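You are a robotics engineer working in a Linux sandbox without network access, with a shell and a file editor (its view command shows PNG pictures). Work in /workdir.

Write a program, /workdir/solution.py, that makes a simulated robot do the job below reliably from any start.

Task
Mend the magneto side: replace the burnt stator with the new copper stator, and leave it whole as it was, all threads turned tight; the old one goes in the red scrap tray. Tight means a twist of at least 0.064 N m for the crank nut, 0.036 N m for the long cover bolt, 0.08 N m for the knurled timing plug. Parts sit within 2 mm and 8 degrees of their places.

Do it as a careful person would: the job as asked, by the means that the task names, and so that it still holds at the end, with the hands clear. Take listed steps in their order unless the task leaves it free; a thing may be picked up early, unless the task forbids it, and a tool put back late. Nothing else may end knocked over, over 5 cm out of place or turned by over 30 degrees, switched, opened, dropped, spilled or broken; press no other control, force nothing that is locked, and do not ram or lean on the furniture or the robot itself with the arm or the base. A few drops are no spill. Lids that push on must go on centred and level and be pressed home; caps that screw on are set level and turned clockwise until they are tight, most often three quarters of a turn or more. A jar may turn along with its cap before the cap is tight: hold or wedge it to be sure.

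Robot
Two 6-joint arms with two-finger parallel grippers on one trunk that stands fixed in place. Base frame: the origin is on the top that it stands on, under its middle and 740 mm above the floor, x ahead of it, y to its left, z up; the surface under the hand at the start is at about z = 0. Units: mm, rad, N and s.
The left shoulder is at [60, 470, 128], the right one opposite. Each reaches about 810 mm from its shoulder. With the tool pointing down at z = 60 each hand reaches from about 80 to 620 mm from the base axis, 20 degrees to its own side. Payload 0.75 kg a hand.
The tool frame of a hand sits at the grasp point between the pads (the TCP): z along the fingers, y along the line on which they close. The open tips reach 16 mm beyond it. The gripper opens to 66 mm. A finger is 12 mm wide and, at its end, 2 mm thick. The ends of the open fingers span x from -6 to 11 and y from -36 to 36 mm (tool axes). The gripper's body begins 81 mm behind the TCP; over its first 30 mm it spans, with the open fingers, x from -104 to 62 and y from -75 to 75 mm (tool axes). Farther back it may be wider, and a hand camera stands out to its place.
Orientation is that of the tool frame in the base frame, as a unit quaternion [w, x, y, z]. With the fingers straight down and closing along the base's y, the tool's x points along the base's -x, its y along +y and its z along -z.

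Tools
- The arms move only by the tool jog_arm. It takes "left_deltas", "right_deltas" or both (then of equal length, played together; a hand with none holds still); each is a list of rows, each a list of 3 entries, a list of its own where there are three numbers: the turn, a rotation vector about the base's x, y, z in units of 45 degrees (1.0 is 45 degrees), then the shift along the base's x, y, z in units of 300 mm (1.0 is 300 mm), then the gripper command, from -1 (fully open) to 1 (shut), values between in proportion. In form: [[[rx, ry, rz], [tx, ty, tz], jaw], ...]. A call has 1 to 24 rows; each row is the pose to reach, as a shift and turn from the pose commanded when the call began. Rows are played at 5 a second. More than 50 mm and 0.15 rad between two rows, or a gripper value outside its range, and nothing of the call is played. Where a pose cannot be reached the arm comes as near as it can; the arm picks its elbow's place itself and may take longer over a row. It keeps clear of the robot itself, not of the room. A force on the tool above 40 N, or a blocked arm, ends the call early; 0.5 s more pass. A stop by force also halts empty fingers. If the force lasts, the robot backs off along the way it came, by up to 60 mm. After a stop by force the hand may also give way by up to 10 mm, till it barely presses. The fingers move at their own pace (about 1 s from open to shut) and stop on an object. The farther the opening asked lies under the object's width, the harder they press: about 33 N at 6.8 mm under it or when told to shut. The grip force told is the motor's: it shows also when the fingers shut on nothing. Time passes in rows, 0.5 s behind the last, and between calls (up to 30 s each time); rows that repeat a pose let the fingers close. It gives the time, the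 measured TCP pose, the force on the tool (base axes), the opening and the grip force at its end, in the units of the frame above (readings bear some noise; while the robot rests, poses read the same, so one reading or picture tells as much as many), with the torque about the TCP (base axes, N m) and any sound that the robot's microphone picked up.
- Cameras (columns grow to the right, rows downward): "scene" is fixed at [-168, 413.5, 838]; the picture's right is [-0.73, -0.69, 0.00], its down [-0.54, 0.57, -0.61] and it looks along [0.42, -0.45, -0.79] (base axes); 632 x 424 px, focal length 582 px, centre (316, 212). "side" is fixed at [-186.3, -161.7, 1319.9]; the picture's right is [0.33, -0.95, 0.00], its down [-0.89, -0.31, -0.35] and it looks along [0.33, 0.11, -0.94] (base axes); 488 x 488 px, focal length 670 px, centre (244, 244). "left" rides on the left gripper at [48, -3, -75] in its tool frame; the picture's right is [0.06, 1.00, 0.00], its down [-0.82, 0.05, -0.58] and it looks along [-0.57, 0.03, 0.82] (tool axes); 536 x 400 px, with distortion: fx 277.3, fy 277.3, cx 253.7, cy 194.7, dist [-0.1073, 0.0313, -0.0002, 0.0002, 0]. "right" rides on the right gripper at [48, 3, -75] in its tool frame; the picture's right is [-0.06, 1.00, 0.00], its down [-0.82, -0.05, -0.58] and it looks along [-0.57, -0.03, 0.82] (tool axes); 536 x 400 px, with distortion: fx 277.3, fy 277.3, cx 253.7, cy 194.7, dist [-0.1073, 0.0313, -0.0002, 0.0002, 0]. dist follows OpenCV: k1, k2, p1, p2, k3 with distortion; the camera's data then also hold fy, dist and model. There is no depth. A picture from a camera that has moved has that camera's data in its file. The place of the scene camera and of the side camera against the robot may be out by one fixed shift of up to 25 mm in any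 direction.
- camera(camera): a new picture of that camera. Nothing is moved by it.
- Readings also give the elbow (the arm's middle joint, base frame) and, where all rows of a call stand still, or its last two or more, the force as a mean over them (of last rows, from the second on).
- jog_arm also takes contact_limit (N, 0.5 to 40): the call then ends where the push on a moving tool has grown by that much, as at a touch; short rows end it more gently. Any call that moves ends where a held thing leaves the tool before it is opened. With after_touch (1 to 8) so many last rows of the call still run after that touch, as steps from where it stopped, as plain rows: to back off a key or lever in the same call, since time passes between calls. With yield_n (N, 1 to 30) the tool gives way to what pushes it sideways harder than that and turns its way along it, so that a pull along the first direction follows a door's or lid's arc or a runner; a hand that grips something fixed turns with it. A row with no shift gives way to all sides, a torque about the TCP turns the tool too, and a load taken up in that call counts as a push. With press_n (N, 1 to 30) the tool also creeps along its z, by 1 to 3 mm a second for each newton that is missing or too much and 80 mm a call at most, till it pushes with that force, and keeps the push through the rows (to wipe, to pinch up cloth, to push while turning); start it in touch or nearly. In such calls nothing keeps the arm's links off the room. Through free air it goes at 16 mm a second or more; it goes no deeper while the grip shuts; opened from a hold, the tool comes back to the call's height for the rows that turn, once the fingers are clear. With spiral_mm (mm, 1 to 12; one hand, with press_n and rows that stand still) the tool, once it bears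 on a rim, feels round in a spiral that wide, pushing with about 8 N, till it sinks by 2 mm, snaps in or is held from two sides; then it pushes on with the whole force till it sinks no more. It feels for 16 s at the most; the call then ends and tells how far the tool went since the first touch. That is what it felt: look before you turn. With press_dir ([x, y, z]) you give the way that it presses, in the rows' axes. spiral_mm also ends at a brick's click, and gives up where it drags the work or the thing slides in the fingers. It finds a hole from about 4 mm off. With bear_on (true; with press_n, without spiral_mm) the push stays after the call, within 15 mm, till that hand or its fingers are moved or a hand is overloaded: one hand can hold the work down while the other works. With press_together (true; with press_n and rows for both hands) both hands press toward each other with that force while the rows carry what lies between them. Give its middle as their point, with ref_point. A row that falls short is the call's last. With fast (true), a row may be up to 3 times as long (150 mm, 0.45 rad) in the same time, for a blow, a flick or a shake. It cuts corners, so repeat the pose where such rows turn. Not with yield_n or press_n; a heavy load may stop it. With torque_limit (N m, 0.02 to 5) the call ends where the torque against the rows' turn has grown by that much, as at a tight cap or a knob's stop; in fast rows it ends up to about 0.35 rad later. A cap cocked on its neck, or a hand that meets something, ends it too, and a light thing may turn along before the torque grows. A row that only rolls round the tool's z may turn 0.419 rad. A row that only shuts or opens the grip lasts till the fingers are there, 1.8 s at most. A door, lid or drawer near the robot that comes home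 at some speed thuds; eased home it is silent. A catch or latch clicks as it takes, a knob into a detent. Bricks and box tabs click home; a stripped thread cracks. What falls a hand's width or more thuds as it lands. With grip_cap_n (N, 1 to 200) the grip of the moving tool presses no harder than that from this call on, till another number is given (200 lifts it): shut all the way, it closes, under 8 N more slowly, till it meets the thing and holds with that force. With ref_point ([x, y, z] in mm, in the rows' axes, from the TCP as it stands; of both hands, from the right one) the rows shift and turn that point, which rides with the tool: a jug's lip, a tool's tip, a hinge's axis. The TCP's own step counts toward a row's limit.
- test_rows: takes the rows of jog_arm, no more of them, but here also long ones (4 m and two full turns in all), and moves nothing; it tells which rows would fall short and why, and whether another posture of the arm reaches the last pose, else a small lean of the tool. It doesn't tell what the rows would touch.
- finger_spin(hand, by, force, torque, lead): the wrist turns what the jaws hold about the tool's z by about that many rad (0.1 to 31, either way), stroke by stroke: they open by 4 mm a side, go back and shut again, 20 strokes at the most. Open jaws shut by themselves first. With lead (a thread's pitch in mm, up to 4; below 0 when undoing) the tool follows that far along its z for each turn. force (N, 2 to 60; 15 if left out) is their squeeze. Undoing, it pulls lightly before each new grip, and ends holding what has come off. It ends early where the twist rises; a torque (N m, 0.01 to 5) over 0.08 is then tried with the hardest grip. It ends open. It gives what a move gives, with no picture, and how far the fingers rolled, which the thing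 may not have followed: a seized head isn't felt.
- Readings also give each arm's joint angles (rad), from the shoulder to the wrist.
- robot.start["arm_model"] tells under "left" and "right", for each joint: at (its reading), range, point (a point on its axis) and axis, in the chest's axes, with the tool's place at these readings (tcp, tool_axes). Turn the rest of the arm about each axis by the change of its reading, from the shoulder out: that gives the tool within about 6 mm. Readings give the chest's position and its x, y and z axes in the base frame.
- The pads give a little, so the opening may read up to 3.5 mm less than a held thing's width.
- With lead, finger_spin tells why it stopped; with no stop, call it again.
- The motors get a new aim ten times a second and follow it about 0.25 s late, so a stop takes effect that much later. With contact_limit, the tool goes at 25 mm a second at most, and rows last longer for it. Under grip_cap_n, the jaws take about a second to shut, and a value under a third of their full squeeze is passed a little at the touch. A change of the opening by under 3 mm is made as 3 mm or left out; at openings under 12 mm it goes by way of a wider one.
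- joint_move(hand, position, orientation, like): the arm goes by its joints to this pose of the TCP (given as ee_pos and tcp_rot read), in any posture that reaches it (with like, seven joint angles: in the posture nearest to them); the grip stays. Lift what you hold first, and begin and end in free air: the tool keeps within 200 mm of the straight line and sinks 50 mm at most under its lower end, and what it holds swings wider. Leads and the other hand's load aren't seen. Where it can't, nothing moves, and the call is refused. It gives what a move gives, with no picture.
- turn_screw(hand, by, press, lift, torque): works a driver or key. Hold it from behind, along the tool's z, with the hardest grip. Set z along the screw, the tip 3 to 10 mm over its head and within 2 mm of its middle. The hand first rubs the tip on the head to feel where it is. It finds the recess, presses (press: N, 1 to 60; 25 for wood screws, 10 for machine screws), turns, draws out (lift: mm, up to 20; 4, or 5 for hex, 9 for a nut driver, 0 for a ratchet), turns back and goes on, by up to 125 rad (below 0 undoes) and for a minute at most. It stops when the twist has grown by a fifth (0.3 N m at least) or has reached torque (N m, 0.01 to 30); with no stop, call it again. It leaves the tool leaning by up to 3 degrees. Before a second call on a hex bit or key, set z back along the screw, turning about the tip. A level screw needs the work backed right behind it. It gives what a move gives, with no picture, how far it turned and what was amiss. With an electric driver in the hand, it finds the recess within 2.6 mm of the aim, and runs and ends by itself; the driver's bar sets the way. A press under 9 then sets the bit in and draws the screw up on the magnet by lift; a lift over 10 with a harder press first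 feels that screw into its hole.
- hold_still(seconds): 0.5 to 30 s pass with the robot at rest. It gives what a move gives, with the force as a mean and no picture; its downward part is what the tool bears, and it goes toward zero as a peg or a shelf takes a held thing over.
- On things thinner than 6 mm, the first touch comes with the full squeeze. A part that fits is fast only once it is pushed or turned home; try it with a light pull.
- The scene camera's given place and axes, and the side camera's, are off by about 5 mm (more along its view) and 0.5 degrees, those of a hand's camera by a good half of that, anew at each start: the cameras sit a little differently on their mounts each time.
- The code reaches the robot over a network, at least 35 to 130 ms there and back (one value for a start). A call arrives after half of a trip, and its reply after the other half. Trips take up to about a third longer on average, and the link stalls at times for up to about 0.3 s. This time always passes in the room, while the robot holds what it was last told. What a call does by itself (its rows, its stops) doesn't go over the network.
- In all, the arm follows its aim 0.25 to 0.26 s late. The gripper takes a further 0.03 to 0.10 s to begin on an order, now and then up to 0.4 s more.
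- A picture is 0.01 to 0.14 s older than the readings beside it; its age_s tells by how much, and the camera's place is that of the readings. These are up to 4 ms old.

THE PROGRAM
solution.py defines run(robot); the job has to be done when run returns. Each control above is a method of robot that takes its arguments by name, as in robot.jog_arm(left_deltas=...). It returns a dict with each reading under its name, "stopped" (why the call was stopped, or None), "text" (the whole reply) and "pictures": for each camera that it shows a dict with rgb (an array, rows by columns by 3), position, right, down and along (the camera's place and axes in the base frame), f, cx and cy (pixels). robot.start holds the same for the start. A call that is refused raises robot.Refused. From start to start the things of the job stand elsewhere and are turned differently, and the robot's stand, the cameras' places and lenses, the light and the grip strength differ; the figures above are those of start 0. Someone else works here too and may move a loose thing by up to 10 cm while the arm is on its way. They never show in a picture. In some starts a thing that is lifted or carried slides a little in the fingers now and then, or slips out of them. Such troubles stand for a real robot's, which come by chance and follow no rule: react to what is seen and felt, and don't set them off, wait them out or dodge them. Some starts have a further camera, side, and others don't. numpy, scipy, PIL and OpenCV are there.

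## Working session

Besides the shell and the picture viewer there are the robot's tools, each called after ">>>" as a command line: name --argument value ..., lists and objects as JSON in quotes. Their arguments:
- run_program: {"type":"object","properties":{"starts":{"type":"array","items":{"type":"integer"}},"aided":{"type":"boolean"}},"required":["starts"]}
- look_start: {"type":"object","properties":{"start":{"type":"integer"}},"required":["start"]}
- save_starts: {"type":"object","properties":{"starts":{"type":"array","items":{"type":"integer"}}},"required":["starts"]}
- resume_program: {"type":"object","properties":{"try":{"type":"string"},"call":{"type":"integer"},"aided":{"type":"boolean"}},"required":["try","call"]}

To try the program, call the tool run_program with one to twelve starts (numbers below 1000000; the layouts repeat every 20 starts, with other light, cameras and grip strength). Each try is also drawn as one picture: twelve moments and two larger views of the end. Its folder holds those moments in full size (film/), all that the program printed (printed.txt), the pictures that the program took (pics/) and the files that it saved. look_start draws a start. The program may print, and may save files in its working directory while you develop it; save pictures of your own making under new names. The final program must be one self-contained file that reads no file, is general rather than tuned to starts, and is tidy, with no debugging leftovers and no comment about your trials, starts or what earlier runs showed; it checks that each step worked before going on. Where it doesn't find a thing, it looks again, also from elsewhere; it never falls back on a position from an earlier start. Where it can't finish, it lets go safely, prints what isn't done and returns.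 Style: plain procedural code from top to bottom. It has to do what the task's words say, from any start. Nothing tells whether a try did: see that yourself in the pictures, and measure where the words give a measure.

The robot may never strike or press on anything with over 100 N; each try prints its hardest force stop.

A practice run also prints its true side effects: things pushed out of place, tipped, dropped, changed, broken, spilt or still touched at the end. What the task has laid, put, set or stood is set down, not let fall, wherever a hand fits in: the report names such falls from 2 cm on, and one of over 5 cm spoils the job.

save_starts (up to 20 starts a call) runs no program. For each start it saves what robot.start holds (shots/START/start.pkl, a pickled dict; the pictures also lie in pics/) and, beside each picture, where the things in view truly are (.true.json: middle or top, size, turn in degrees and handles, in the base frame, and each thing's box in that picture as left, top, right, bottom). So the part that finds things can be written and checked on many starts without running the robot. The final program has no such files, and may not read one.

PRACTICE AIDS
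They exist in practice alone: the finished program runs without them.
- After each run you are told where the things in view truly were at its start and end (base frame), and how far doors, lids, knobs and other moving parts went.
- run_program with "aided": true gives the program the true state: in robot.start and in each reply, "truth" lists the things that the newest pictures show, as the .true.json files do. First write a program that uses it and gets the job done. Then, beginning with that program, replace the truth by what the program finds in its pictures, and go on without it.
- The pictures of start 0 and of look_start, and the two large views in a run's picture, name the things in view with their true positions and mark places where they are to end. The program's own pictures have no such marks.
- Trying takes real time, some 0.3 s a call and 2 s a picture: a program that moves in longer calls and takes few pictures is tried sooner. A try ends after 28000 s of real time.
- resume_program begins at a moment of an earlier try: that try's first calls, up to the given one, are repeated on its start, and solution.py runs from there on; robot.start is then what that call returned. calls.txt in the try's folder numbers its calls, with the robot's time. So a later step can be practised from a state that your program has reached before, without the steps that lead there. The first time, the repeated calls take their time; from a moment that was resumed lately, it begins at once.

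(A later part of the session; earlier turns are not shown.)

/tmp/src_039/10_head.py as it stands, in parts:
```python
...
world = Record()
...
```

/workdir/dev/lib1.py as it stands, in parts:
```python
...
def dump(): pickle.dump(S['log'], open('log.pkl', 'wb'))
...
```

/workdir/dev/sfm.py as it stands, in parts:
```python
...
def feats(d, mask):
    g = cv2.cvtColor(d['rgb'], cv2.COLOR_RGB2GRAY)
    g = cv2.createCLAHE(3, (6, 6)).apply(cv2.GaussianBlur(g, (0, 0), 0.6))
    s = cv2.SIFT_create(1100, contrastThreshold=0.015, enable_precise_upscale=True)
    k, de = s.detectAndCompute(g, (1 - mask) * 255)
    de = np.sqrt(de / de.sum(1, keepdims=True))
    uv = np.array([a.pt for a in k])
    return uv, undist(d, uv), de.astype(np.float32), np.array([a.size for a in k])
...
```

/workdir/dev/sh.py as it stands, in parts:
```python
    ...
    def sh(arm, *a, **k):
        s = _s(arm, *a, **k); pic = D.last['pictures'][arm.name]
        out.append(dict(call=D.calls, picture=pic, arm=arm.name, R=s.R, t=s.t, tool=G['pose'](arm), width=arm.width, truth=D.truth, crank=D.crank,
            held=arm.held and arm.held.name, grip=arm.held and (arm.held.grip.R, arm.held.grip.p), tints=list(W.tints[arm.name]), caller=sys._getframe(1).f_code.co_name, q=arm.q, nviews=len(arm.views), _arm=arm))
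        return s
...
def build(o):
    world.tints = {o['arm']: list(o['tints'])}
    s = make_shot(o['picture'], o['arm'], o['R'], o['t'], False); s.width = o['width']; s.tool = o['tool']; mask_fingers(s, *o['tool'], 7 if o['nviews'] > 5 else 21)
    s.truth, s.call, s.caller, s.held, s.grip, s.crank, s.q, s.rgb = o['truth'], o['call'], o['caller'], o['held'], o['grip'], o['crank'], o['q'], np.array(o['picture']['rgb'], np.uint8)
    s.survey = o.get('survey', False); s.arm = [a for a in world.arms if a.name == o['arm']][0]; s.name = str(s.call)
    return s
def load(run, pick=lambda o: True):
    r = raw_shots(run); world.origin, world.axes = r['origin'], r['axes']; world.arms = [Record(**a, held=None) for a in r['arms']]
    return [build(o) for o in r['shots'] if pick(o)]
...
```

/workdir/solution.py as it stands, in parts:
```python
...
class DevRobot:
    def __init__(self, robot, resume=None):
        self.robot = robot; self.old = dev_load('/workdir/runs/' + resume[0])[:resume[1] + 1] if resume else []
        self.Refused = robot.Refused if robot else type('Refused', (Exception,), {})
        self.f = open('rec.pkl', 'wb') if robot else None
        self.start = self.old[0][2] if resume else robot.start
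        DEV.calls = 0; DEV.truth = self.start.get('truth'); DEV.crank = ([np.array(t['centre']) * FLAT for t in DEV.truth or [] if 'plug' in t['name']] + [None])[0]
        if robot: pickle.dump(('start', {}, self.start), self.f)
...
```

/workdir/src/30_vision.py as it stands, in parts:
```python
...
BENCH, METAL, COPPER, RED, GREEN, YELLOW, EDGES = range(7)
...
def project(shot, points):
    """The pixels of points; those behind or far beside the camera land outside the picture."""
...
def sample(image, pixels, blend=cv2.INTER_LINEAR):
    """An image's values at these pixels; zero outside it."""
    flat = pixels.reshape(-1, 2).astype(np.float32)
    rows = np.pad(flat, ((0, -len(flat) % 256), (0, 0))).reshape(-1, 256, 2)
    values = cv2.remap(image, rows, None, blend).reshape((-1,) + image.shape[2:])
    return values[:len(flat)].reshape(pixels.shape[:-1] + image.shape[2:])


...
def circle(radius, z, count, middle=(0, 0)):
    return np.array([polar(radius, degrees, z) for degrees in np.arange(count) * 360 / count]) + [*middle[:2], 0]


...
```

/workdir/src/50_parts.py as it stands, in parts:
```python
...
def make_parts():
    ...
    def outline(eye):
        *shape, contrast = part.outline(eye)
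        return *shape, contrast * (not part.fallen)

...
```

```bash
cd /workdir && cat > /tmp/w/tb.py <<'E'
import os,sys,traceback; os.environ['OMP_NUM_THREADS']='1'
import numpy as np
run=sys.argv[1]
G = {}; exec(compile(open(f'/workdir/runs/{run}/solution.py').read(), run, 'exec'), G)
G['DEV'].out=open('/dev/null','w')
def init(self,*a):
    Exception.__init__(self,*a)
    fr=[f for f in traceback.extract_stack()[-8:-1]]
    f=sys._getframe(1)
    print(run,G['DEV'].calls,a,[x.name for x in fr], np.round(f.f_locals.get('p',0)), np.round(f.f_locals['R'][:,2],2) if 'R' in f.f_locals else '')
G['Stuck'].__init__=init
try: G['real_run'](G['DevRobot'](None,(run,10**6)))
except G['DevEnd']: pass
E
(python /tmp/w/tb.py 042_start203 | grep -v awkward | head; python /tmp/w/tb.py 042_start210 | grep -v awkward| head -5) & python /tmp/w/tb.py 042_start205 | grep -v awkward | head -5; wait
for a in "203 656 802" "205 594 662" "210 342 426"; do set -- $a; echo == $1; sed -n "/^\[$2 /,/^\[$3 /p" runs/042_start$1/log.txt | grep -v "guess.*False\|sight" | sed 's/  */ /g' | cut -c1-110 | awk '/guess/{n++; if(n>14) next} {print}' | head -34; done
```

```text
042_start205 539 ('the crank nut could not be moved',) ['<module>', 'run', 'drop_test', 'handle'] 0 
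042_start205 661 ('the left arm cannot reach a place that it needs',) ['run', 'drop_test', 'handle', 'pick_up', 'grip_loose', 'travel', 'readings_for'] [ 308. -197.   69.] [-0.03 -0.02 -1.  ]
042_start203 601 ('the right arm cannot reach a place that it needs',) ['run', 'drop_test', 'handle', 'pick_up', 'grip_loose', 'travel', 'readings_for'] [304. 173.  64.] [-0.64 -0.3  -0.71]
042_start203 801 ('the right arm cannot reach a place that it needs',) ['dig_out', 'put_aside', 'handle', 'pick_up', 'grip_loose', 'travel', 'readings_for'] [231. 215.  65.] [ 0.37 -0.37 -0.85]
042_start203 907 ('the flywheel was not found',) ['<module>', 'run', 'drop_test', 'handle'] 0 
042_start210 425 ('the right arm cannot reach a place that it needs',) ['run', 'drop_test', 'handle', 'pick_up', 'grip_loose', 'glide', 'readings_for'] [ 534. -492.  115.] [-0.63  0.01 -0.78]
042_start210 453 ('the washer meets something where it is to be set down',) ['<module>', 'run', 'put_aside', 'handle', '<lambda>', 'set_down'] 0 [0. 0. 1.]
== 203
[656 1111] DROP washer [ 111.92 -212.25 135.77] T[233, -249, 2] y159 t0
[657 1111] LOST the washer left the fingers [ 111.73 -212.36 135.65] T[233, -249, 2] y159 t0
[665 1120] guess washer [ 49.37 -159.65 56.01] 132.2 t 38 0.62 0.62 35 True
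[670 1129] guess washer [ 60.25 -263.73 5.51] 86.0 t 24 0.77 0.77 43 True
[670 1129] guess washer [ 256. -354.87 57.33] 165.3 t 9 0.7 0.7 39 True
[673 1133] guess washer [ 184.93 -425.07 0.81] 59.3 t 13 0.8 0.8 45 True
[676 1138] guess washer [ 294.08 -383.75 6.25] 110.3 t 40 0.66 0.66 37 True
[676 1138] guess washer [ 119.45 -388.43 0.25] -0.8 t 18 0.61 0.61 34 True
[680 1148] guess washer [ 61.73 -264.28 5.31] 41.3 t 31 0.62 0.62 35 True
[680 1148] guess washer [ 36.52 -102.6 56.62] -87.0 t 25 0.61 0.61 34 True
[692 1169] guess washer [ 256.24 -355.46 57.25] 121.0 t 11 0.73 0.73 41 True
[692 1169] guess washer [ 207.61 -318.56 57.7 ] 44.4 t 12 0.7 0.7 39 True
[692 1169] guess washer [ 59.66 -265.96 1.09] -44.7 t 7 0.66 0.66 37 True
[695 1176] guess washer [ 309.01 -366.23 6.31] -5.1 t 30 0.68 0.68 38 True
[697 1178] guess washer [ 316.63 -376.15 5.77] 56.9 t 44 0.86 0.77 43 True
[697 1178] guess washer [ 229.71 -227.9 5.41] -157.1 t 29 0.8 0.59 33 True
[747 1255] shut flywheel 27.9 [ 2.18 2.34 100.46] T[0, 0, 75] y-9 t0
[751 1260] lifted flywheel [ 2.05 2.63 160.1 ] T[1, 0, 134] y-9 t0
[759 1272] down flywheel -1.8 T[-226, -97, 19] y-9 t0
[786 1317] found washer [ 24.48 218.82 5.01] 30.0 t 7 
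[786 1317] grip [ 0.18 0.48 -0.86] 150 12.1
[790 1327] again [-0.25 0.02 0.14] 29.7 t 7 0.5 0.5
[800 1339] found washer [ 15.02 231.38 10.42] -157.3 t 32 
[800 1339] grip [ 0.37 -0.37 -0.85] -157 100
[801 1342] FAILED washer the right arm cannot reach a place that it needs 
[807 1350] found flywheel [-225.27 -99.02 -2.36] -9.7 t 0 T[-226, -98, 19] y-9 t0
[807 1350] grip [ 0. 0. -1.] 140 0.0
[810 1355] again [0.37 0.26 0.54] -9.0 t 0 0.88 0.86
[813 1358] again [0.38 0.09 0.07] -8.9 t 0 0.88 0.74
[820 1367] shut flywheel 28.5 [-222.74 -95.49 43.54] T[-226, -97, 19] y-9 t0
[821 1367] hold flywheel [0.36 0.05 0.11] [ 0. 0. -0.2] 0.87 0.58 T[-226, -97, 19] y-9 t0
[822 1369] STOP stopped in row 5 (right hand): the held thing left the tool; the commanded pose is now the mea
[823 1370] LOST the flywheel left the fingers [-223.86 -93.61 141.38] T[-217, -101, 19] y-11 t0
[830 1378] found flywheel [-216.87 -102.2 -2.43] -11.8 t 0 T[-217, -101, 19] y-11 t0
== 205
[594 974] DROP washer [-40.84 44.01 134.68] T[0, 0, 96] y-10 t0
[595 975] LOST the washer left the fingers [-40.7 43.89 134.69] T[0, 0, 96] y-10 t0
[604 987] guess washer [ 87.96 298.02 58.88] -29.6 t 4 0.82 0.82 46 True
[604 987] guess washer [191.47 297.85 59.27] 124.3 t 40 0.68 0.68 38 True
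[604 987] guess washer [145.38 327.96 55.11] -44.7 t 4 0.64 0.64 36 True
[607 992] guess washer [258.47 310.9 -0.46] 162.0 t 21 0.61 0.61 34 True
[607 992] guess washer [144.32 331.46 58.74] -44.7 t 24 0.61 0.61 34 True
[610 997] guess washer [ 58.31 305.62 -0.4 ] -63.0 t 22 0.7 0.7 39 True
[610 997] guess washer [-34.23 295.07 8.47] -170.6 t 36 0.68 0.68 38 True
[610 997] guess washer [-34.02 276.86 5.41] 134.8 t 3 0.64 0.64 36 True
[612 999] guess washer [242.54 304.56 5.18] 15.2 t 28 0.64 0.64 36 True
[612 999] guess washer [157.32 341.29 60.57] 60.0 t 30 0.62 0.62 35 True
[616 1011] guess washer [-25.41 245.23 10.4 ] -178.5 t 24 0.68 0.68 38 True
[616 1011] guess washer [-34.73 3.55 88.21] 3.0 t 53 0.61 0.61 34 True
[622 1021] guess washer [-153.46 -0.84 6.21] 179.0 t 21 0.61 0.61 34 True
[627 1029] guess washer [ 73.16 -96.63 50.39] -55.6 t 29 0.61 0.61 34 True
[660 1081] found washer [ 57.96 -264.35 4.02] 179.5 t 2 
[660 1081] grip [-0.03 -0.02 -1. ] 180 100
[661 1084] FAILED washer the left arm cannot reach a place that it needs 
[672 1097] shut flywheel 28.6 [ 1.38 -3. 101.36] T[0, 0, 75] y-2 t0
[675 1101] lifted flywheel [ 1.87 -3.36 160.47] T[0, 0, 134] y-2 t0
[682 1112] down flywheel 1.1 T[-225, 191, 19] y-2 t0
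[689 1120] found flywheel [-224.77 189.54 0.72] -1.8 t 0 T[-225, 191, 19] y-2 t0
[689 1120] grip [ 0. -0. -1.] -32 0.0
[692 1124] again [-0.41 0.38 0.37] -2.2 t 0 0.91 0.88
[695 1126] again [-0.28 0.02 0.27] -2.5 t 0 0.79 0.63
[699 1131] shut flywheel 28.6 [-227.59 187.17 47.11] T[-225, 191, 19] y-2 t0
[700 1131] hold flywheel [0.58 0.03 0.43] [ 0. -0.01 -0.58] 0.68 0.4 T[-225, 191, 19] y-2 t0
[703 1138] heard: thud
[705 1141] DROP flywheel [-176.77 144.6 167.19] T[-127, 108, 19] y7 t0
[706 1141] LOST the flywheel left the fingers [-176.59 144.59 167.27] T[-127, 108, 19] y7 t0
[712 1148] found flywheel [-126.62 106.6 0.46] 7.2 t 0 T[-127, 108, 19] y7 t0
[712 1148] grip [ 0. -0. -1.] 37 0.0
[715 1152] again [-0.86 0.88 -0.03] 7.2 t 0 0.86 0.82
== 210
[342 611] DROP crank nut [-166. -88.98 135.45] T[-140, -74, 9] y-149 t102
[343 612] LOST the crank nut left the fingers [-166.21 -88.46 135.57] T[-140, -74, 9] y-149 t102
[351 621] guess crank nut [-145.55 -78.43 11.68] 127.4 t 80 0.86 0.86 42 True
[351 621] guess crank nut [ -41.94 -170.31 13.14] 46.8 t 176 0.74 0.56 31 True
[351 621] guess crank nut [-64.95 20.52 62.56] -133.2 t 113 0.62 0.62 34 True
[355 627] guess crank nut [-135.68 -70.75 11.9 ] -51.6 t 102 0.86 0.86 42 True
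[355 627] guess crank nut [-63.14 18.16 62.95] -116.6 t 94 0.66 0.66 29 True
[355 627] guess crank nut [-127.18 216.42 16.07] -29.3 t 179 0.65 0.65 49 True
[355 627] guess crank nut [-77.07 -84.18 49.48] -45.0 t 18 0.62 0.62 36 True
[359 635] guess crank nut [-135.26 -73.93 13.3 ] -53.4 t 98 0.89 0.89 39 True
[359 635] guess crank nut [ 54.1 -32.25 63.58] -120.7 t 102 0.62 0.62 25 True
[359 635] guess crank nut [-20.51 -38.74 93.91] 73.7 t 99 0.62 0.62 25 True
[362 641] guess crank nut [ -4.29 -3.14 104.73] -137.7 t 10 0.75 0.75 47 True
[362 641] guess crank nut [-72.91 220.03 15.55] -49.2 t 169 0.72 0.72 58 True
[362 641] guess crank nut [-91.09 231.7 16.07] -86.1 t 95 0.64 0.64 32 True
[362 641] guess crank nut [ -3.27 -50.8 62.46] 170.8 t 89 0.61 0.61 27 True
[367 656] found crank nut [ 260.32 -441.86 68.38] 71.6 t 96 
[367 656] grip [-0. 0. -1.] 72 16.0
[369 662] again [-0.45 -0.75 -1.1 ] 73.9 t 91 0.31 0.31
[384 686] found crank nut [ 232.94 -453.11 70.79] 86.9 t 91 
[384 686] grip [-0.28 0.01 -0.96] 87 15.9
[387 694] again [-2.33 0.21 0.87] 89.9 t 90 0.7 0.7
[393 702] again [-2.55 0.51 -0.56] 90.0 t 86 0.55 0.55
[418 745] found crank nut [ 233.3 -453.44 70.74] 88.0 t 90 
[418 745] grip [-0.53 0.02 -0.85] 88 18.8
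[420 753] right hand out of reach, approached as far as the arm can: row 3 (row 3: joint 5 at its end (1 is at
[422 754] again [2.79 1.03 0.94] 87.1 t 97 0.78 0.78
[424 756] right hand out of reach, approached as far as the arm can: row 2 (row 2: joint 5 at its end (1 is at
[425 757] FAILED crank nut the right arm cannot reach a place that it needs 
[427 759] right hand out of reach, approached as far as the arm can: row 1 (row 1: joint 5 at its end (1 is at
[446 788] shut washer 23.8 [ -0.47 2.74 110.25] T[0, 0, 96] y0 t0
[448 790] lifted washer [ -0.22 3.37 132.74] T[0, 0, 118] y0 t0
[452 796] down washer 17.3 T[-156, -61, 18] y0 t1
[453 798] STUCK the washer meets something where it is to be set down
```

```bash
cd /workdir && cat > /tmp/w/feat.py <<'E'
import os,sys,pickle; os.environ['OMP_NUM_THREADS']='1'; os.environ['OPENBLAS_NUM_THREADS']='1'
import numpy as np, cv2
cv2.setNumThreads(1)
for run in sys.argv[1:]:
    G = {}; exec(compile(open(f'/workdir/runs/{run}/solution.py').read(), run, 'exec'), G)
    D=G['DEV']; D.out=open('/dev/null','w'); ex=G['examine']; rows=[]; last={}; pics={}
    W=G['world']; _call=G['take_readings']
    def tr(reply):
        for t in reply.get('truth',[]) or []:
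            if 'centre' in t: last[t['name']]=(np.array(t['centre'])-D.crank,t['tilt'])
        return _call(reply)
    G['take_readings']=tr
    def examine(shot,part,guess):
        f=ex(shot,part,guess)
        if part.small and part.fallen:
            key='crank nut' if 'nut' in part.name else 'thick washer'
            for t in D.truth or []:
                if 'centre' in t: last[t['name']]=(np.array(t['centre'])-D.crank,t['tilt'])
            mid=f.t+f.R[:,2]*part.top/2
            if D.calls not in pics: pics[D.calls]=dict(picture=D.last['pictures'][shot.arm.name],arm=shot.arm.name,R=shot.R,t=shot.t,tool=G['pose'](shot.arm),width=shot.width,tints=list(W.tints[shot.arm.name]),nviews=9,truth=D.truth,call=D.calls,caller='',held=None,grip=None,crank=D.crank,q=shot.q)
            rows.append(dict(run=run,call=D.calls,name=part.name,R=f.R,t=f.t,mid=mid,err=np.linalg.norm(mid-last[key][0]),true=last[key],share=f.share,whole=f.whole,score=guess.score,room=float(G['on_map'](W.room,f.t))))
        return f
    G['examine']=examine
    try: G['real_run'](G['DevRobot'](None,(run,10**6)))
    except G['DevEnd']: pass
    pickle.dump((rows,pics),open(f'/tmp/w/feat_{run}.pkl','wb')); print(run,len(rows),sum(r['err']<6 for r in rows),len(pics),flush=True)
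E
(timeout 560 python /tmp/w/feat.py 042_start200 042_start203 042_start205 042_start210 041_start203 & timeout 560 python /tmp/w/feat.py 042_start202 042_start207 041_start202 041_start200 041_start205; wait) 2>&1 | tail -12
```

```text
042_start202 494 77 54
042_start200 524 66 60
042_start203 725 32 80
042_start207 1333 31 141
042_start205 401 0 44
042_start210 204 13 18
```

```bash
cd /workdir && cat > /tmp/w/feat2.py <<'E'
exec(open('/workdir/dev/sh.py').read())
world.arms=[Record(name='left'),Record(name='right')]
parts=make_parts(); out=[]
def coherence(shot,part,R,t,eps):
    P,N,T,C=part.outline((shot.t-t)@R); P=P@R.T+t; px=project(shot,P); al=project(shot,P+0.1*T@R.T)-px; al/=np.linalg.norm(al,axis=1)[:,None]; ac=al[:,::-1]*[1,-1]
    d=lambda w: sample(shot.channels,px+w)-sample(shot.channels,px-w)
    a,b=(d(ac)**2).sum(1),(d(al)**2).sum(1)
    return np.mean((a-b)/(a+b+eps**2)*sample(shot.clear,px))
for f in sorted(glob.glob('/tmp/w/feat_042*.pkl')):
    rows,pics=pickle.load(open(f,'rb')); call=None
    for r in rows:
        if r['share']<0.55 or r['whole']<0.4: continue
        if r['call']!=call: call=r['call']; s=build(pics[call])
        part=parts.nut if 'nut' in r['name'] else parts.washer
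        r['coh']=coherence(s,part,r['R'],r['t'],0.02); r['coh2']=coherence(s,part,r['R'],r['t'],0.05)
        ring=project(s,circle(20,r['mid'][2],16,r['mid'])); r['bench']=(sample(s.materials[...,BENCH],ring).sum()+.01)/(sample(np.ones_like(s.clear),ring).sum()+.01)
        P=part.outline((s.t-r['t'])@r['R'])[0]@r['R'].T+r['t']; P=r['mid']+(P-r['mid'])*0.75
        r['metal']=sample(s.materials[...,METAL],project(s,P)).mean(); r['dist']=np.linalg.norm(s.t-r['t']); out.append(r)
pickle.dump(out,open('/tmp/w/feats.pkl','wb'))
for name in ('crank nut','washer'):
    A=[r for r in out if r['name']==name]
    best={}
    for r in A:
        if r['err']<7:
            k=(r['run'],r['call']); 
            if k not in best or r['coh']>best[k]['coh']: best[k]=r
    T=list(best.values()); F=[r for r in A if r['err']>20]
    print(name,len(T),len(F))
    for k in ('share','score','coh','coh2','metal'):
        print(' ',k,'true',np.percentile([r[k] for r in T],[0,10,25,50,90]),'false',np.percentile([r[k] for r in F],[50,90,97,99,100]))
    for r in sorted(F,key=lambda r:-r['coh'])[:10]: print('   F',r['run'][-3:],r['call'],r['mid'].round(),*[f'{k} {r[k]:.2f}' for k in ('share','score','coh','coh2','bench','metal','room','dist')])
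    for r in sorted(T,key=lambda r:r['coh'])[:8]: print('   T',r['run'][-3:],r['call'],r['mid'].round(),*[f'{k} {r[k]:.2f}' for k in ('share','score','coh','coh2','bench','metal','room','dist')])
E
python /tmp/w/feat2.py 2>&1 | head -60
```

```text
crank nut 38 1314
  share true [0.58 0.66 0.74 0.85 1.  ] false [0.64 0.76 0.82 0.88 0.98]
  score true [0.46 0.52 0.56 0.63 0.9 ] false [0.55 0.63 0.66 0.68 0.74]
  coh true [0.27 0.4  0.43 0.56 0.88] false [0.4  0.51 0.55 0.59 0.72]
  coh2 true [0.28 0.3  0.36 0.47 0.79] false [0.32 0.43 0.48 0.52 0.6 ]
  metal true [0.66 0.78 0.88 0.98 1.  ] false [0.92 1.   1.   1.   1.  ]
   F 202 610 [ -3.   3. 114.] share 0.86 score 0.66 coh 0.72 coh2 0.57 bench 0.59 metal 1.00 room 0.00 dist 165.92
   F 202 618 [ -2.   3. 114.] share 0.88 score 0.60 coh 0.70 coh2 0.54 bench 0.58 metal 1.00 room 0.00 dist 171.31
   F 207 470 [  58. -263.    7.] share 0.70 score 0.64 coh 0.66 coh2 0.49 bench 0.82 metal 0.90 room 4.49 dist 388.88
   F 202 525 [ 34. 206.  16.] share 0.68 score 0.60 coh 0.62 coh2 0.60 bench 0.21 metal 1.00 room -56.47 dist 204.86
   F 207 649 [ 242. -409.   68.] share 0.77 score 0.56 coh 0.61 coh2 0.47 bench 0.74 metal 1.00 room 138.91 dist 234.62
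   F 207 636 [ 196. -449.    7.] share 0.78 score 0.62 coh 0.60 coh2 0.54 bench 0.77 metal 0.95 room 129.91 dist 254.85
   F 207 571 [ 327. -409.   71.] share 0.73 score 0.51 coh 0.60 coh2 0.43 bench 1.00 metal 0.39 room 77.50 dist 187.51
   F 203 367 [ 116. -385.    6.] share 0.73 score 0.71 coh 0.60 coh2 0.53 bench 0.83 metal 0.97 room 36.72 dist 313.32
   F 207 492 [ 343. -429.   67.] share 0.86 score 0.55 coh 0.60 coh2 0.46 bench 0.70 metal 0.90 room 65.78 dist 239.55
   F 207 550 [ 195. -448.    6.] share 0.65 score 0.67 coh 0.60 coh2 0.53 bench 0.78 metal 0.97 room 128.29 dist 257.57
   T 203 494 [  9. -95.  61.] share 0.62 score 0.59 coh 0.27 coh2 0.28 bench 0.72 metal 1.00 room 0.00 dist 209.11
   T 203 352 [  3. -91.  62.] share 0.63 score 0.48 coh 0.34 coh2 0.29 bench 0.77 metal 0.87 room 0.00 dist 252.53
   T 200 408 [-245.   76.   13.] share 0.73 score 0.55 coh 0.38 coh2 0.33 bench 1.00 metal 0.95 room 49.69 dist 203.72
   T 210 351 [-142.  -74.    8.] share 0.68 score 0.46 coh 0.38 coh2 0.28 bench 1.00 metal 0.66 room 41.41 dist 233.84
   T 207 470 [ 11. -99.  62.] share 0.86 score 0.60 coh 0.40 coh2 0.31 bench 0.67 metal 1.00 room 0.00 dist 289.88
   T 207 472 [  9. -98.  63.] share 0.77 score 0.54 coh 0.40 coh2 0.29 bench 0.75 metal 1.00 room 0.00 dist 198.69
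   T 203 373 [  3. -89.  63.] share 0.77 score 0.61 coh 0.42 coh2 0.36 bench 0.59 metal 1.00 room 0.00 dist 309.38
   T 203 492 [  10. -101.   64.] share 0.68 score 0.52 coh 0.42 coh2 0.32 bench 0.74 metal 1.00 room 0.00 dist 241.75
washer 64 537
  share true [0.57 0.69 0.77 0.86 0.98] false [0.65 0.79 0.82 0.88 0.95]
  score true [0.38 0.49 0.55 0.61 0.84] false [0.46 0.61 0.66 0.68 0.71]
  coh true [0.35 0.47 0.53 0.62 0.84] false [0.37 0.55 0.61 0.68 0.82]
  coh2 true [0.3  0.34 0.39 0.5  0.65] false [0.3  0.45 0.51 0.57 0.78]
  metal true [0.04 0.48 0.65 0.73 0.93] false [0.95 1.   1.   1.   1.  ]
   F 207 864 [ 11. 180.   8.] share 0.95 score 0.37 coh 0.82 coh2 0.78 bench 0.13 metal 0.85 room -55.93 dist 495.87
   F 207 877 [  59. -265.    7.] share 0.82 score 0.70 coh 0.71 coh2 0.58 bench 0.78 metal 0.95 room 1.37 dist 386.68
   F 203 715 [ 45. 168.  10.] share 0.88 score 0.39 coh 0.70 coh2 0.66 bench 0.39 metal 1.00 room -31.71 dist 552.02
   F 205 639 [-5. 27. 88.] share 0.64 score 0.40 coh 0.69 coh2 0.56 bench 0.53 metal 0.18 room 0.00 dist 341.83
   F 205 657 [  61. -266.    3.] share 0.95 score 0.60 coh 0.69 coh2 0.54 bench 0.74 metal 0.32 room 3.91 dist 437.58
   F 205 657 [  60. -263.    7.] share 0.91 score 0.63 coh 0.68 coh2 0.52 bench 0.75 metal 0.30 room 7.19 dist 432.56
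   F 207 919 [  59. -267.    2.] share 0.73 score 0.70 coh 0.68 coh2 0.57 bench 0.79 metal 0.97 room 2.23 dist 300.55
   F 203 728 [  59. -413.    7.] share 0.62 score 0.68 coh 0.67 coh2 0.53 bench 0.73 metal 0.62 room 8.59 dist 300.76
   F 207 919 [  59. -266.    6.] share 0.75 score 0.71 coh 0.67 coh2 0.57 bench 0.80 metal 0.97 room 2.54 dist 296.21
   F 200 918 [-218.   -9.    1.] share 0.55 score 0.62 coh 0.65 coh2 0.53 bench 0.69 metal 0.94 room 6.77 dist 212.48
   T 200 938 [-51.  20.  52.] share 0.71 score 0.39 coh 0.35 coh2 0.31 bench 0.74 metal 0.55 room 0.00 dist 304.39
   T 200 1036 [-55.  18.  56.] share 0.62 score 0.44 coh 0.38 coh2 0.30 bench 0.63 metal 0.17 room 0.00 dist 300.17
   T 200 961 [-55.  23.  57.] share 0.62 score 0.40 coh 0.41 coh2 0.31 bench 0.69 metal 0.08 room 0.00 dist 208.88
   T 200 925 [-52.  20.  53.] share 0.62 score 0.49 coh 0.41 coh2 0.33 bench 0.65 metal 0.18 room 0.00 dist 328.98
   T 200 981 [-49.  20.  51.] share 0.57 score 0.38 coh 0.44 coh2 0.32 bench 0.70 metal 0.04 room 0.00 dist 217.40
   T 202 1081 [-58.  62.  52.] share 0.77 score 0.57 coh 0.45 coh2 0.34 bench 0.79 metal 0.93 room 0.00 dist 246.86
   T 200 1117 [-50.  20.  51.] share 0.71 score 0.44 coh 0.47 coh2 0.33 bench 0.74 metal 0.37 room 0.00 dist 212.96
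   T 202 931 [-58.  62.  52.] share 0.88 score 0.52 coh 0.49 coh2 0.38 bench 0.77 metal 0.92 room 0.00 dist 210.20
```

```bash
cd /workdir && sed -n "/^\[820 /,/^\[1223 /p" runs/042_start202/log.txt | grep -v "guess\|sight" | sed 's/  */ /g' | cut -c1-110 | head -40; echo; sed -n "/^\[1338 /,\$p" runs/042_start202/log.txt | grep -v "guess\|sight" | sed 's/  */ /g' | cut -c1-130 | head -20; echo;  sed -n "/^\[904 /,/^\[1196 /p" runs/042_start200/log.txt | grep -v "guess\|sight" | sed 's/  */ /g' | cut -c1-110 | head -40
```

```text
[820 1341] DROP washer [-106.2 102.92 134.39] T[-63, 64, 52] y-6 t0
[821 1342] LOST the washer left the fingers [-106.18 102.67 134.37] T[-63, 64, 52] y-6 t0
[832 1355] found washer [-63.7 63.69 51.05] -60.0 t 6 T[-63, 64, 52] y-6 t0
[832 1355] grip [ 0.08 0.07 -0.99] 30 1.2
[836 1360] again [ 0.53 -0.4 -1.51] -59.6 t 7 0.82 0.82
[839 1363] again [ 0.98 0.15 -1.1 ] -59.6 t 6 0.79 0.79
[868 1404] shut washer 0.0 [-68.05 55.71 68.14] T[-57, 62, 52] y-5 t1
[888 1435] found washer [-58.46 61.19 51.96] 105.0 t 4 T[-57, 62, 52] y-5 t0
[888 1435] grip [-0.18 -0.13 -0.97] -45 1.6
[892 1446] again [ 2.11 0.39 -0.02] 105.0 t 1 0.73 0.73
[899 1454] again [-0.15 0.79 -0.77] 105.0 t 1 0.75 0.75
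[913 1473] shut washer 33.7 [-54.88 60.98 66.31] T[-57, 62, 52] y-5 t0
[920 1483] found washer [-58.69 62.98 56.56] 126.9 t 29 T[-57, 62, 52] y-5 t0
[920 1483] grip [-0.14 -0.58 -0.8 ] 15 0.9
[924 1490] again [1.29 0.23 0.95] 128.6 t 31 0.48 0.48
[931 1499] found washer [-57.56 61.89 50.94] -134.4 t 10 T[-57, 62, 52] y-5 t0
[931 1499] grip [ 0.29 0.15 -0.95] 135 1.6
[935 1507] again [ 0.7 0.72 -2.1 ] -135.0 t 5 0.62 0.62
[941 1514] again [-0.22 0.12 -0.11] -135.0 t 1 0.8 0.8
[976 1565] found washer [-58.47 62.49 55.59] 126.2 t 28 T[-57, 62, 52] y-5 t0
[976 1565] grip [-0.22 -0.41 -0.89] 126 1.1
[981 1575] again [ 2.29 -0.63 -1.65] 126.2 t 26 0.73 0.73
[985 1580] again [-0.44 0.4 -0.84] 125.6 t 21 0.75 0.75
[992 1589] shut washer 35.0 [-49.61 67.98 65.59] T[-57, 62, 52] y-5 t0
[1000 1602] found washer [-57.74 61.6 51.87] 29.8 t 4 T[-57, 62, 52] y-5 t0
[1000 1602] grip [ 0.15 -0.12 -0.98] -150 1.8
[1005 1612] again [ 0.17 0.84 -1.04] 29.8 t 4 0.64 0.64
[1008 1615] again [ 0.21 -0.34 -0.71] 29.7 t 2 0.71 0.71
[1042 1666] found washer [-57.72 61.8 50.83] 150.3 t 7 T[-57, 62, 52] y-5 t0
[1042 1666] grip [ 0.01 -0.12 -0.99] 60 1.6
[1044 1669] again [ 0.83 -0.1 -0.95] 150.3 t 5 0.88 0.88
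[1049 1675] again [0.02 0. 0.06] 150.2 t 1 0.71 0.71
[1083 1722] found washer [-57.6 62.31 51.61] -134.7 t 5 T[-57, 62, 52] y-5 t0
[1083 1722] grip [-0.06 0.08 -1. ] -120 1.9
[1086 1729] again [ 0.07 -0.26 -0.83] -134.7 t 4 0.73 0.73
[1101 1749] again [ 0.7 -0.35 0.33] -134.8 t 3 0.68 0.68
[1136 1800] found washer [-57.99 61.88 50.89] 60.0 t 1 T[-57, 62, 52] y-5 t0
[1136 1800] grip [ 0.02 -0.18 -0.98] 0 2.2
[1138 1803] again [0.69 0.52 0.05] 60.0 t 3 0.8 0.8
[1146 1813] again [ 0.25 -0.22 -0.54] 60.0 t 2 0.89 0.89

[1338 2080] DROP flywheel [-118.35 116.49 167.81] T[-263, 59, 19] y-172 t0
[1339 2081] LOST the flywheel left the fingers [-118.6 116.47 167.9 ] T[-263, 59, 19] y-172 t0
[1350 2106] found flywheel [-267. 57.95 -2.54] -171.0 t 0 T[-263, 59, 19] y-172 t0
[1350 2106] grip [ 0.13 -0.16 -0.98] -141 3.2
[1354 2112] again [ 2.28 1.23 -0.85] -172.0 t 0 0.73 0.71
[1357 2115] again [ 0.64 -0.28 0.34] -172.0 t 0 0.61 0.49
[1384 2153] shut flywheel 28.7 [-267.9 62.95 42. ] T[-264, 58, 19] y-172 t0
[1385 2153] hold flywheel [-0.05 0.11 0.56] [-0. -0.01 -0.03] 0.57 0.34 T[-264, 58, 19] y-172 t0
[1387 2160] left hand out of reach, approached as far as the arm can: row 20 (row 20: the arm would meet the robot's body; short b
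[1389 2162] left hand out of reach, approached as far as the arm can: row 1 (row 1: the arm would meet the robot's body; short by 
[1391 2164] left hand out of reach, approached as far as the arm can: row 1 (row 1: the arm would meet the robot's body; short by 
[1393 2165] left hand out of reach, approached as far as the arm can: row 1 (row 1: the arm would meet the robot's body; short by 
[1394 2166] down flywheel 115.4 T[-283, 95, 135] y-48 t30
[1395 2167] left hand out of reach, approached as far as the arm can: row 1 (row 1: the arm would meet the robot's body; short by 
[1396 2168] FAILED flywheel the flywheel meets something where it is to be set down T[-283, 96, 135] y-48 t30
[1398 2170] heard: thud
[1399 2171] left hand out of reach, approached as far as the arm can: row 1 (row 1: the arm would meet the robot's body; short by 
[1399 2171] heard: thud

[904 1350] DROP washer [-108.64 51.67 134.42] T[-51, 20, 52] y-165 t180
[905 1350] LOST the washer left the fingers [-108.47 51.46 134.31] T[-51, 20, 52] y-165 t180
[941 1412] found washer [-220.19 -8.42 -0.65] 120.6 t 17 
[941 1412] grip [ 0.01 0.44 -0.9 ] -14 5.3
[943 1416] left hand out of reach, approached as far as the arm can: row 2 (row 2: the arm would meet the robo
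[945 1417] left hand out of reach, approached as far as the arm can: row 1 (row 1: the arm would meet the robo
[947 1418] again [-1.28 0.31 -0.12] 121.0 t 21 0.68 0.68
[949 1420] left hand out of reach, approached as far as the arm can: row 1 (row 1: the arm would meet the robo
[951 1422] left hand out of reach, approached as far as the arm can: row 1 (row 1: the arm would meet the robo
[961 1438] found washer [-220.7 -6.95 4.94] 19.6 t 35 T[-51, 20, 52] y-165 t180
[961 1438] grip [-0.59 0.13 -0.8 ] 140 2.8
[966 1448] again [-0.08 -1.09 0.06] 20.4 t 36 0.36 0.36
[995 1502] left hand out of reach, approached as far as the arm can: row 3 (row 3: the arm would meet the robo
[998 1504] left hand out of reach, approached as far as the arm can: row 1 (row 1: the arm would meet the robo
[999 1504] REFUSED joint_move it found no way there; nothing moved
[1000 1505] left hand out of reach, approached as far as the arm can: row 1 (row 1: the arm would meet the rob
[1001 1505] REFUSED joint_move it found no way there; nothing moved
[1002 1505] found washer [-221.26 -6.44 5.9 ] 28.9 t 35 
[1002 1505] grip [-0.57 0.16 -0.81] -42 3.9
[1005 1510] again [ 1.77 -0.36 0.83] 29.0 t 32 0.45 0.45
[1039 1575] found washer [-220.54 -8.56 -0.89] 0.1 t 16 
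[1039 1575] grip [ 0.02 0.28 -0.96] 29 6.5
[1041 1580] left hand out of reach, approached as far as the arm can: row 12 (row 12: the arm would meet the r
[1043 1582] left hand out of reach, approached as far as the arm can: row 1 (row 1: the arm would meet the rob
[1045 1583] again [ 0.91 -0.29 -0.81] 0.2 t 17 0.59 0.59
[1046 1584] left hand out of reach, approached as far as the arm can: row 1 (row 1: the arm would meet the rob
[1055 1596] found washer [-50.08 19.51 50.59] 74.7 t 5 T[-51, 20, 52] y-165 t180
[1063 1608] shut washer 27.6 [ 2.74 -0.16 109.88] T[-51, 20, 52] y-165 t180
[1071 1618] shut washer 9.2 [ 2.95 -0.64 111.15] T[-51, 20, 52] y-165 t180
[1081 1629] shut washer 9.2 [ 3.06 -0.67 110.46] T[-51, 20, 52] y-165 t180
[1087 1637] shut washer 27.7 [ 3.09 -0.26 109. ] T[-51, 20, 52] y-165 t180
[1098 1650] shut washer 9.2 [ 3.08 -0.65 110.62] T[-51, 20, 52] y-165 t180
[1117 1681] found washer [-50.27 20.17 49.62] 150.1 t 6 T[-51, 20, 52] y-165 t180
[1125 1693] shut flywheel 28.6 [ 2.1 -2.6 100.9] T[0, 0, 75] y-9 t0
[1128 1698] lifted flywheel [ 1.82 -3.03 161.1 ] T[0, 0, 135] y-9 t0
[1135 1707] down flywheel -0.5 T[-104, 179, 19] y-9 t0
[1144 1719] found washer [-50.91 19.75 49.24] 89.5 t 10 T[-51, 20, 52] y-165 t180
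[1144 1719] grip [-0.17 0.06 -0.98] 75 1.6
[1148 1725] again [ 0.39 0.78 -1.15] 89.7 t 9 0.75 0.75
[1151 1728] again [ 0.77 -0.52 -1.05] 90.0 t 5 0.68 0.68
```

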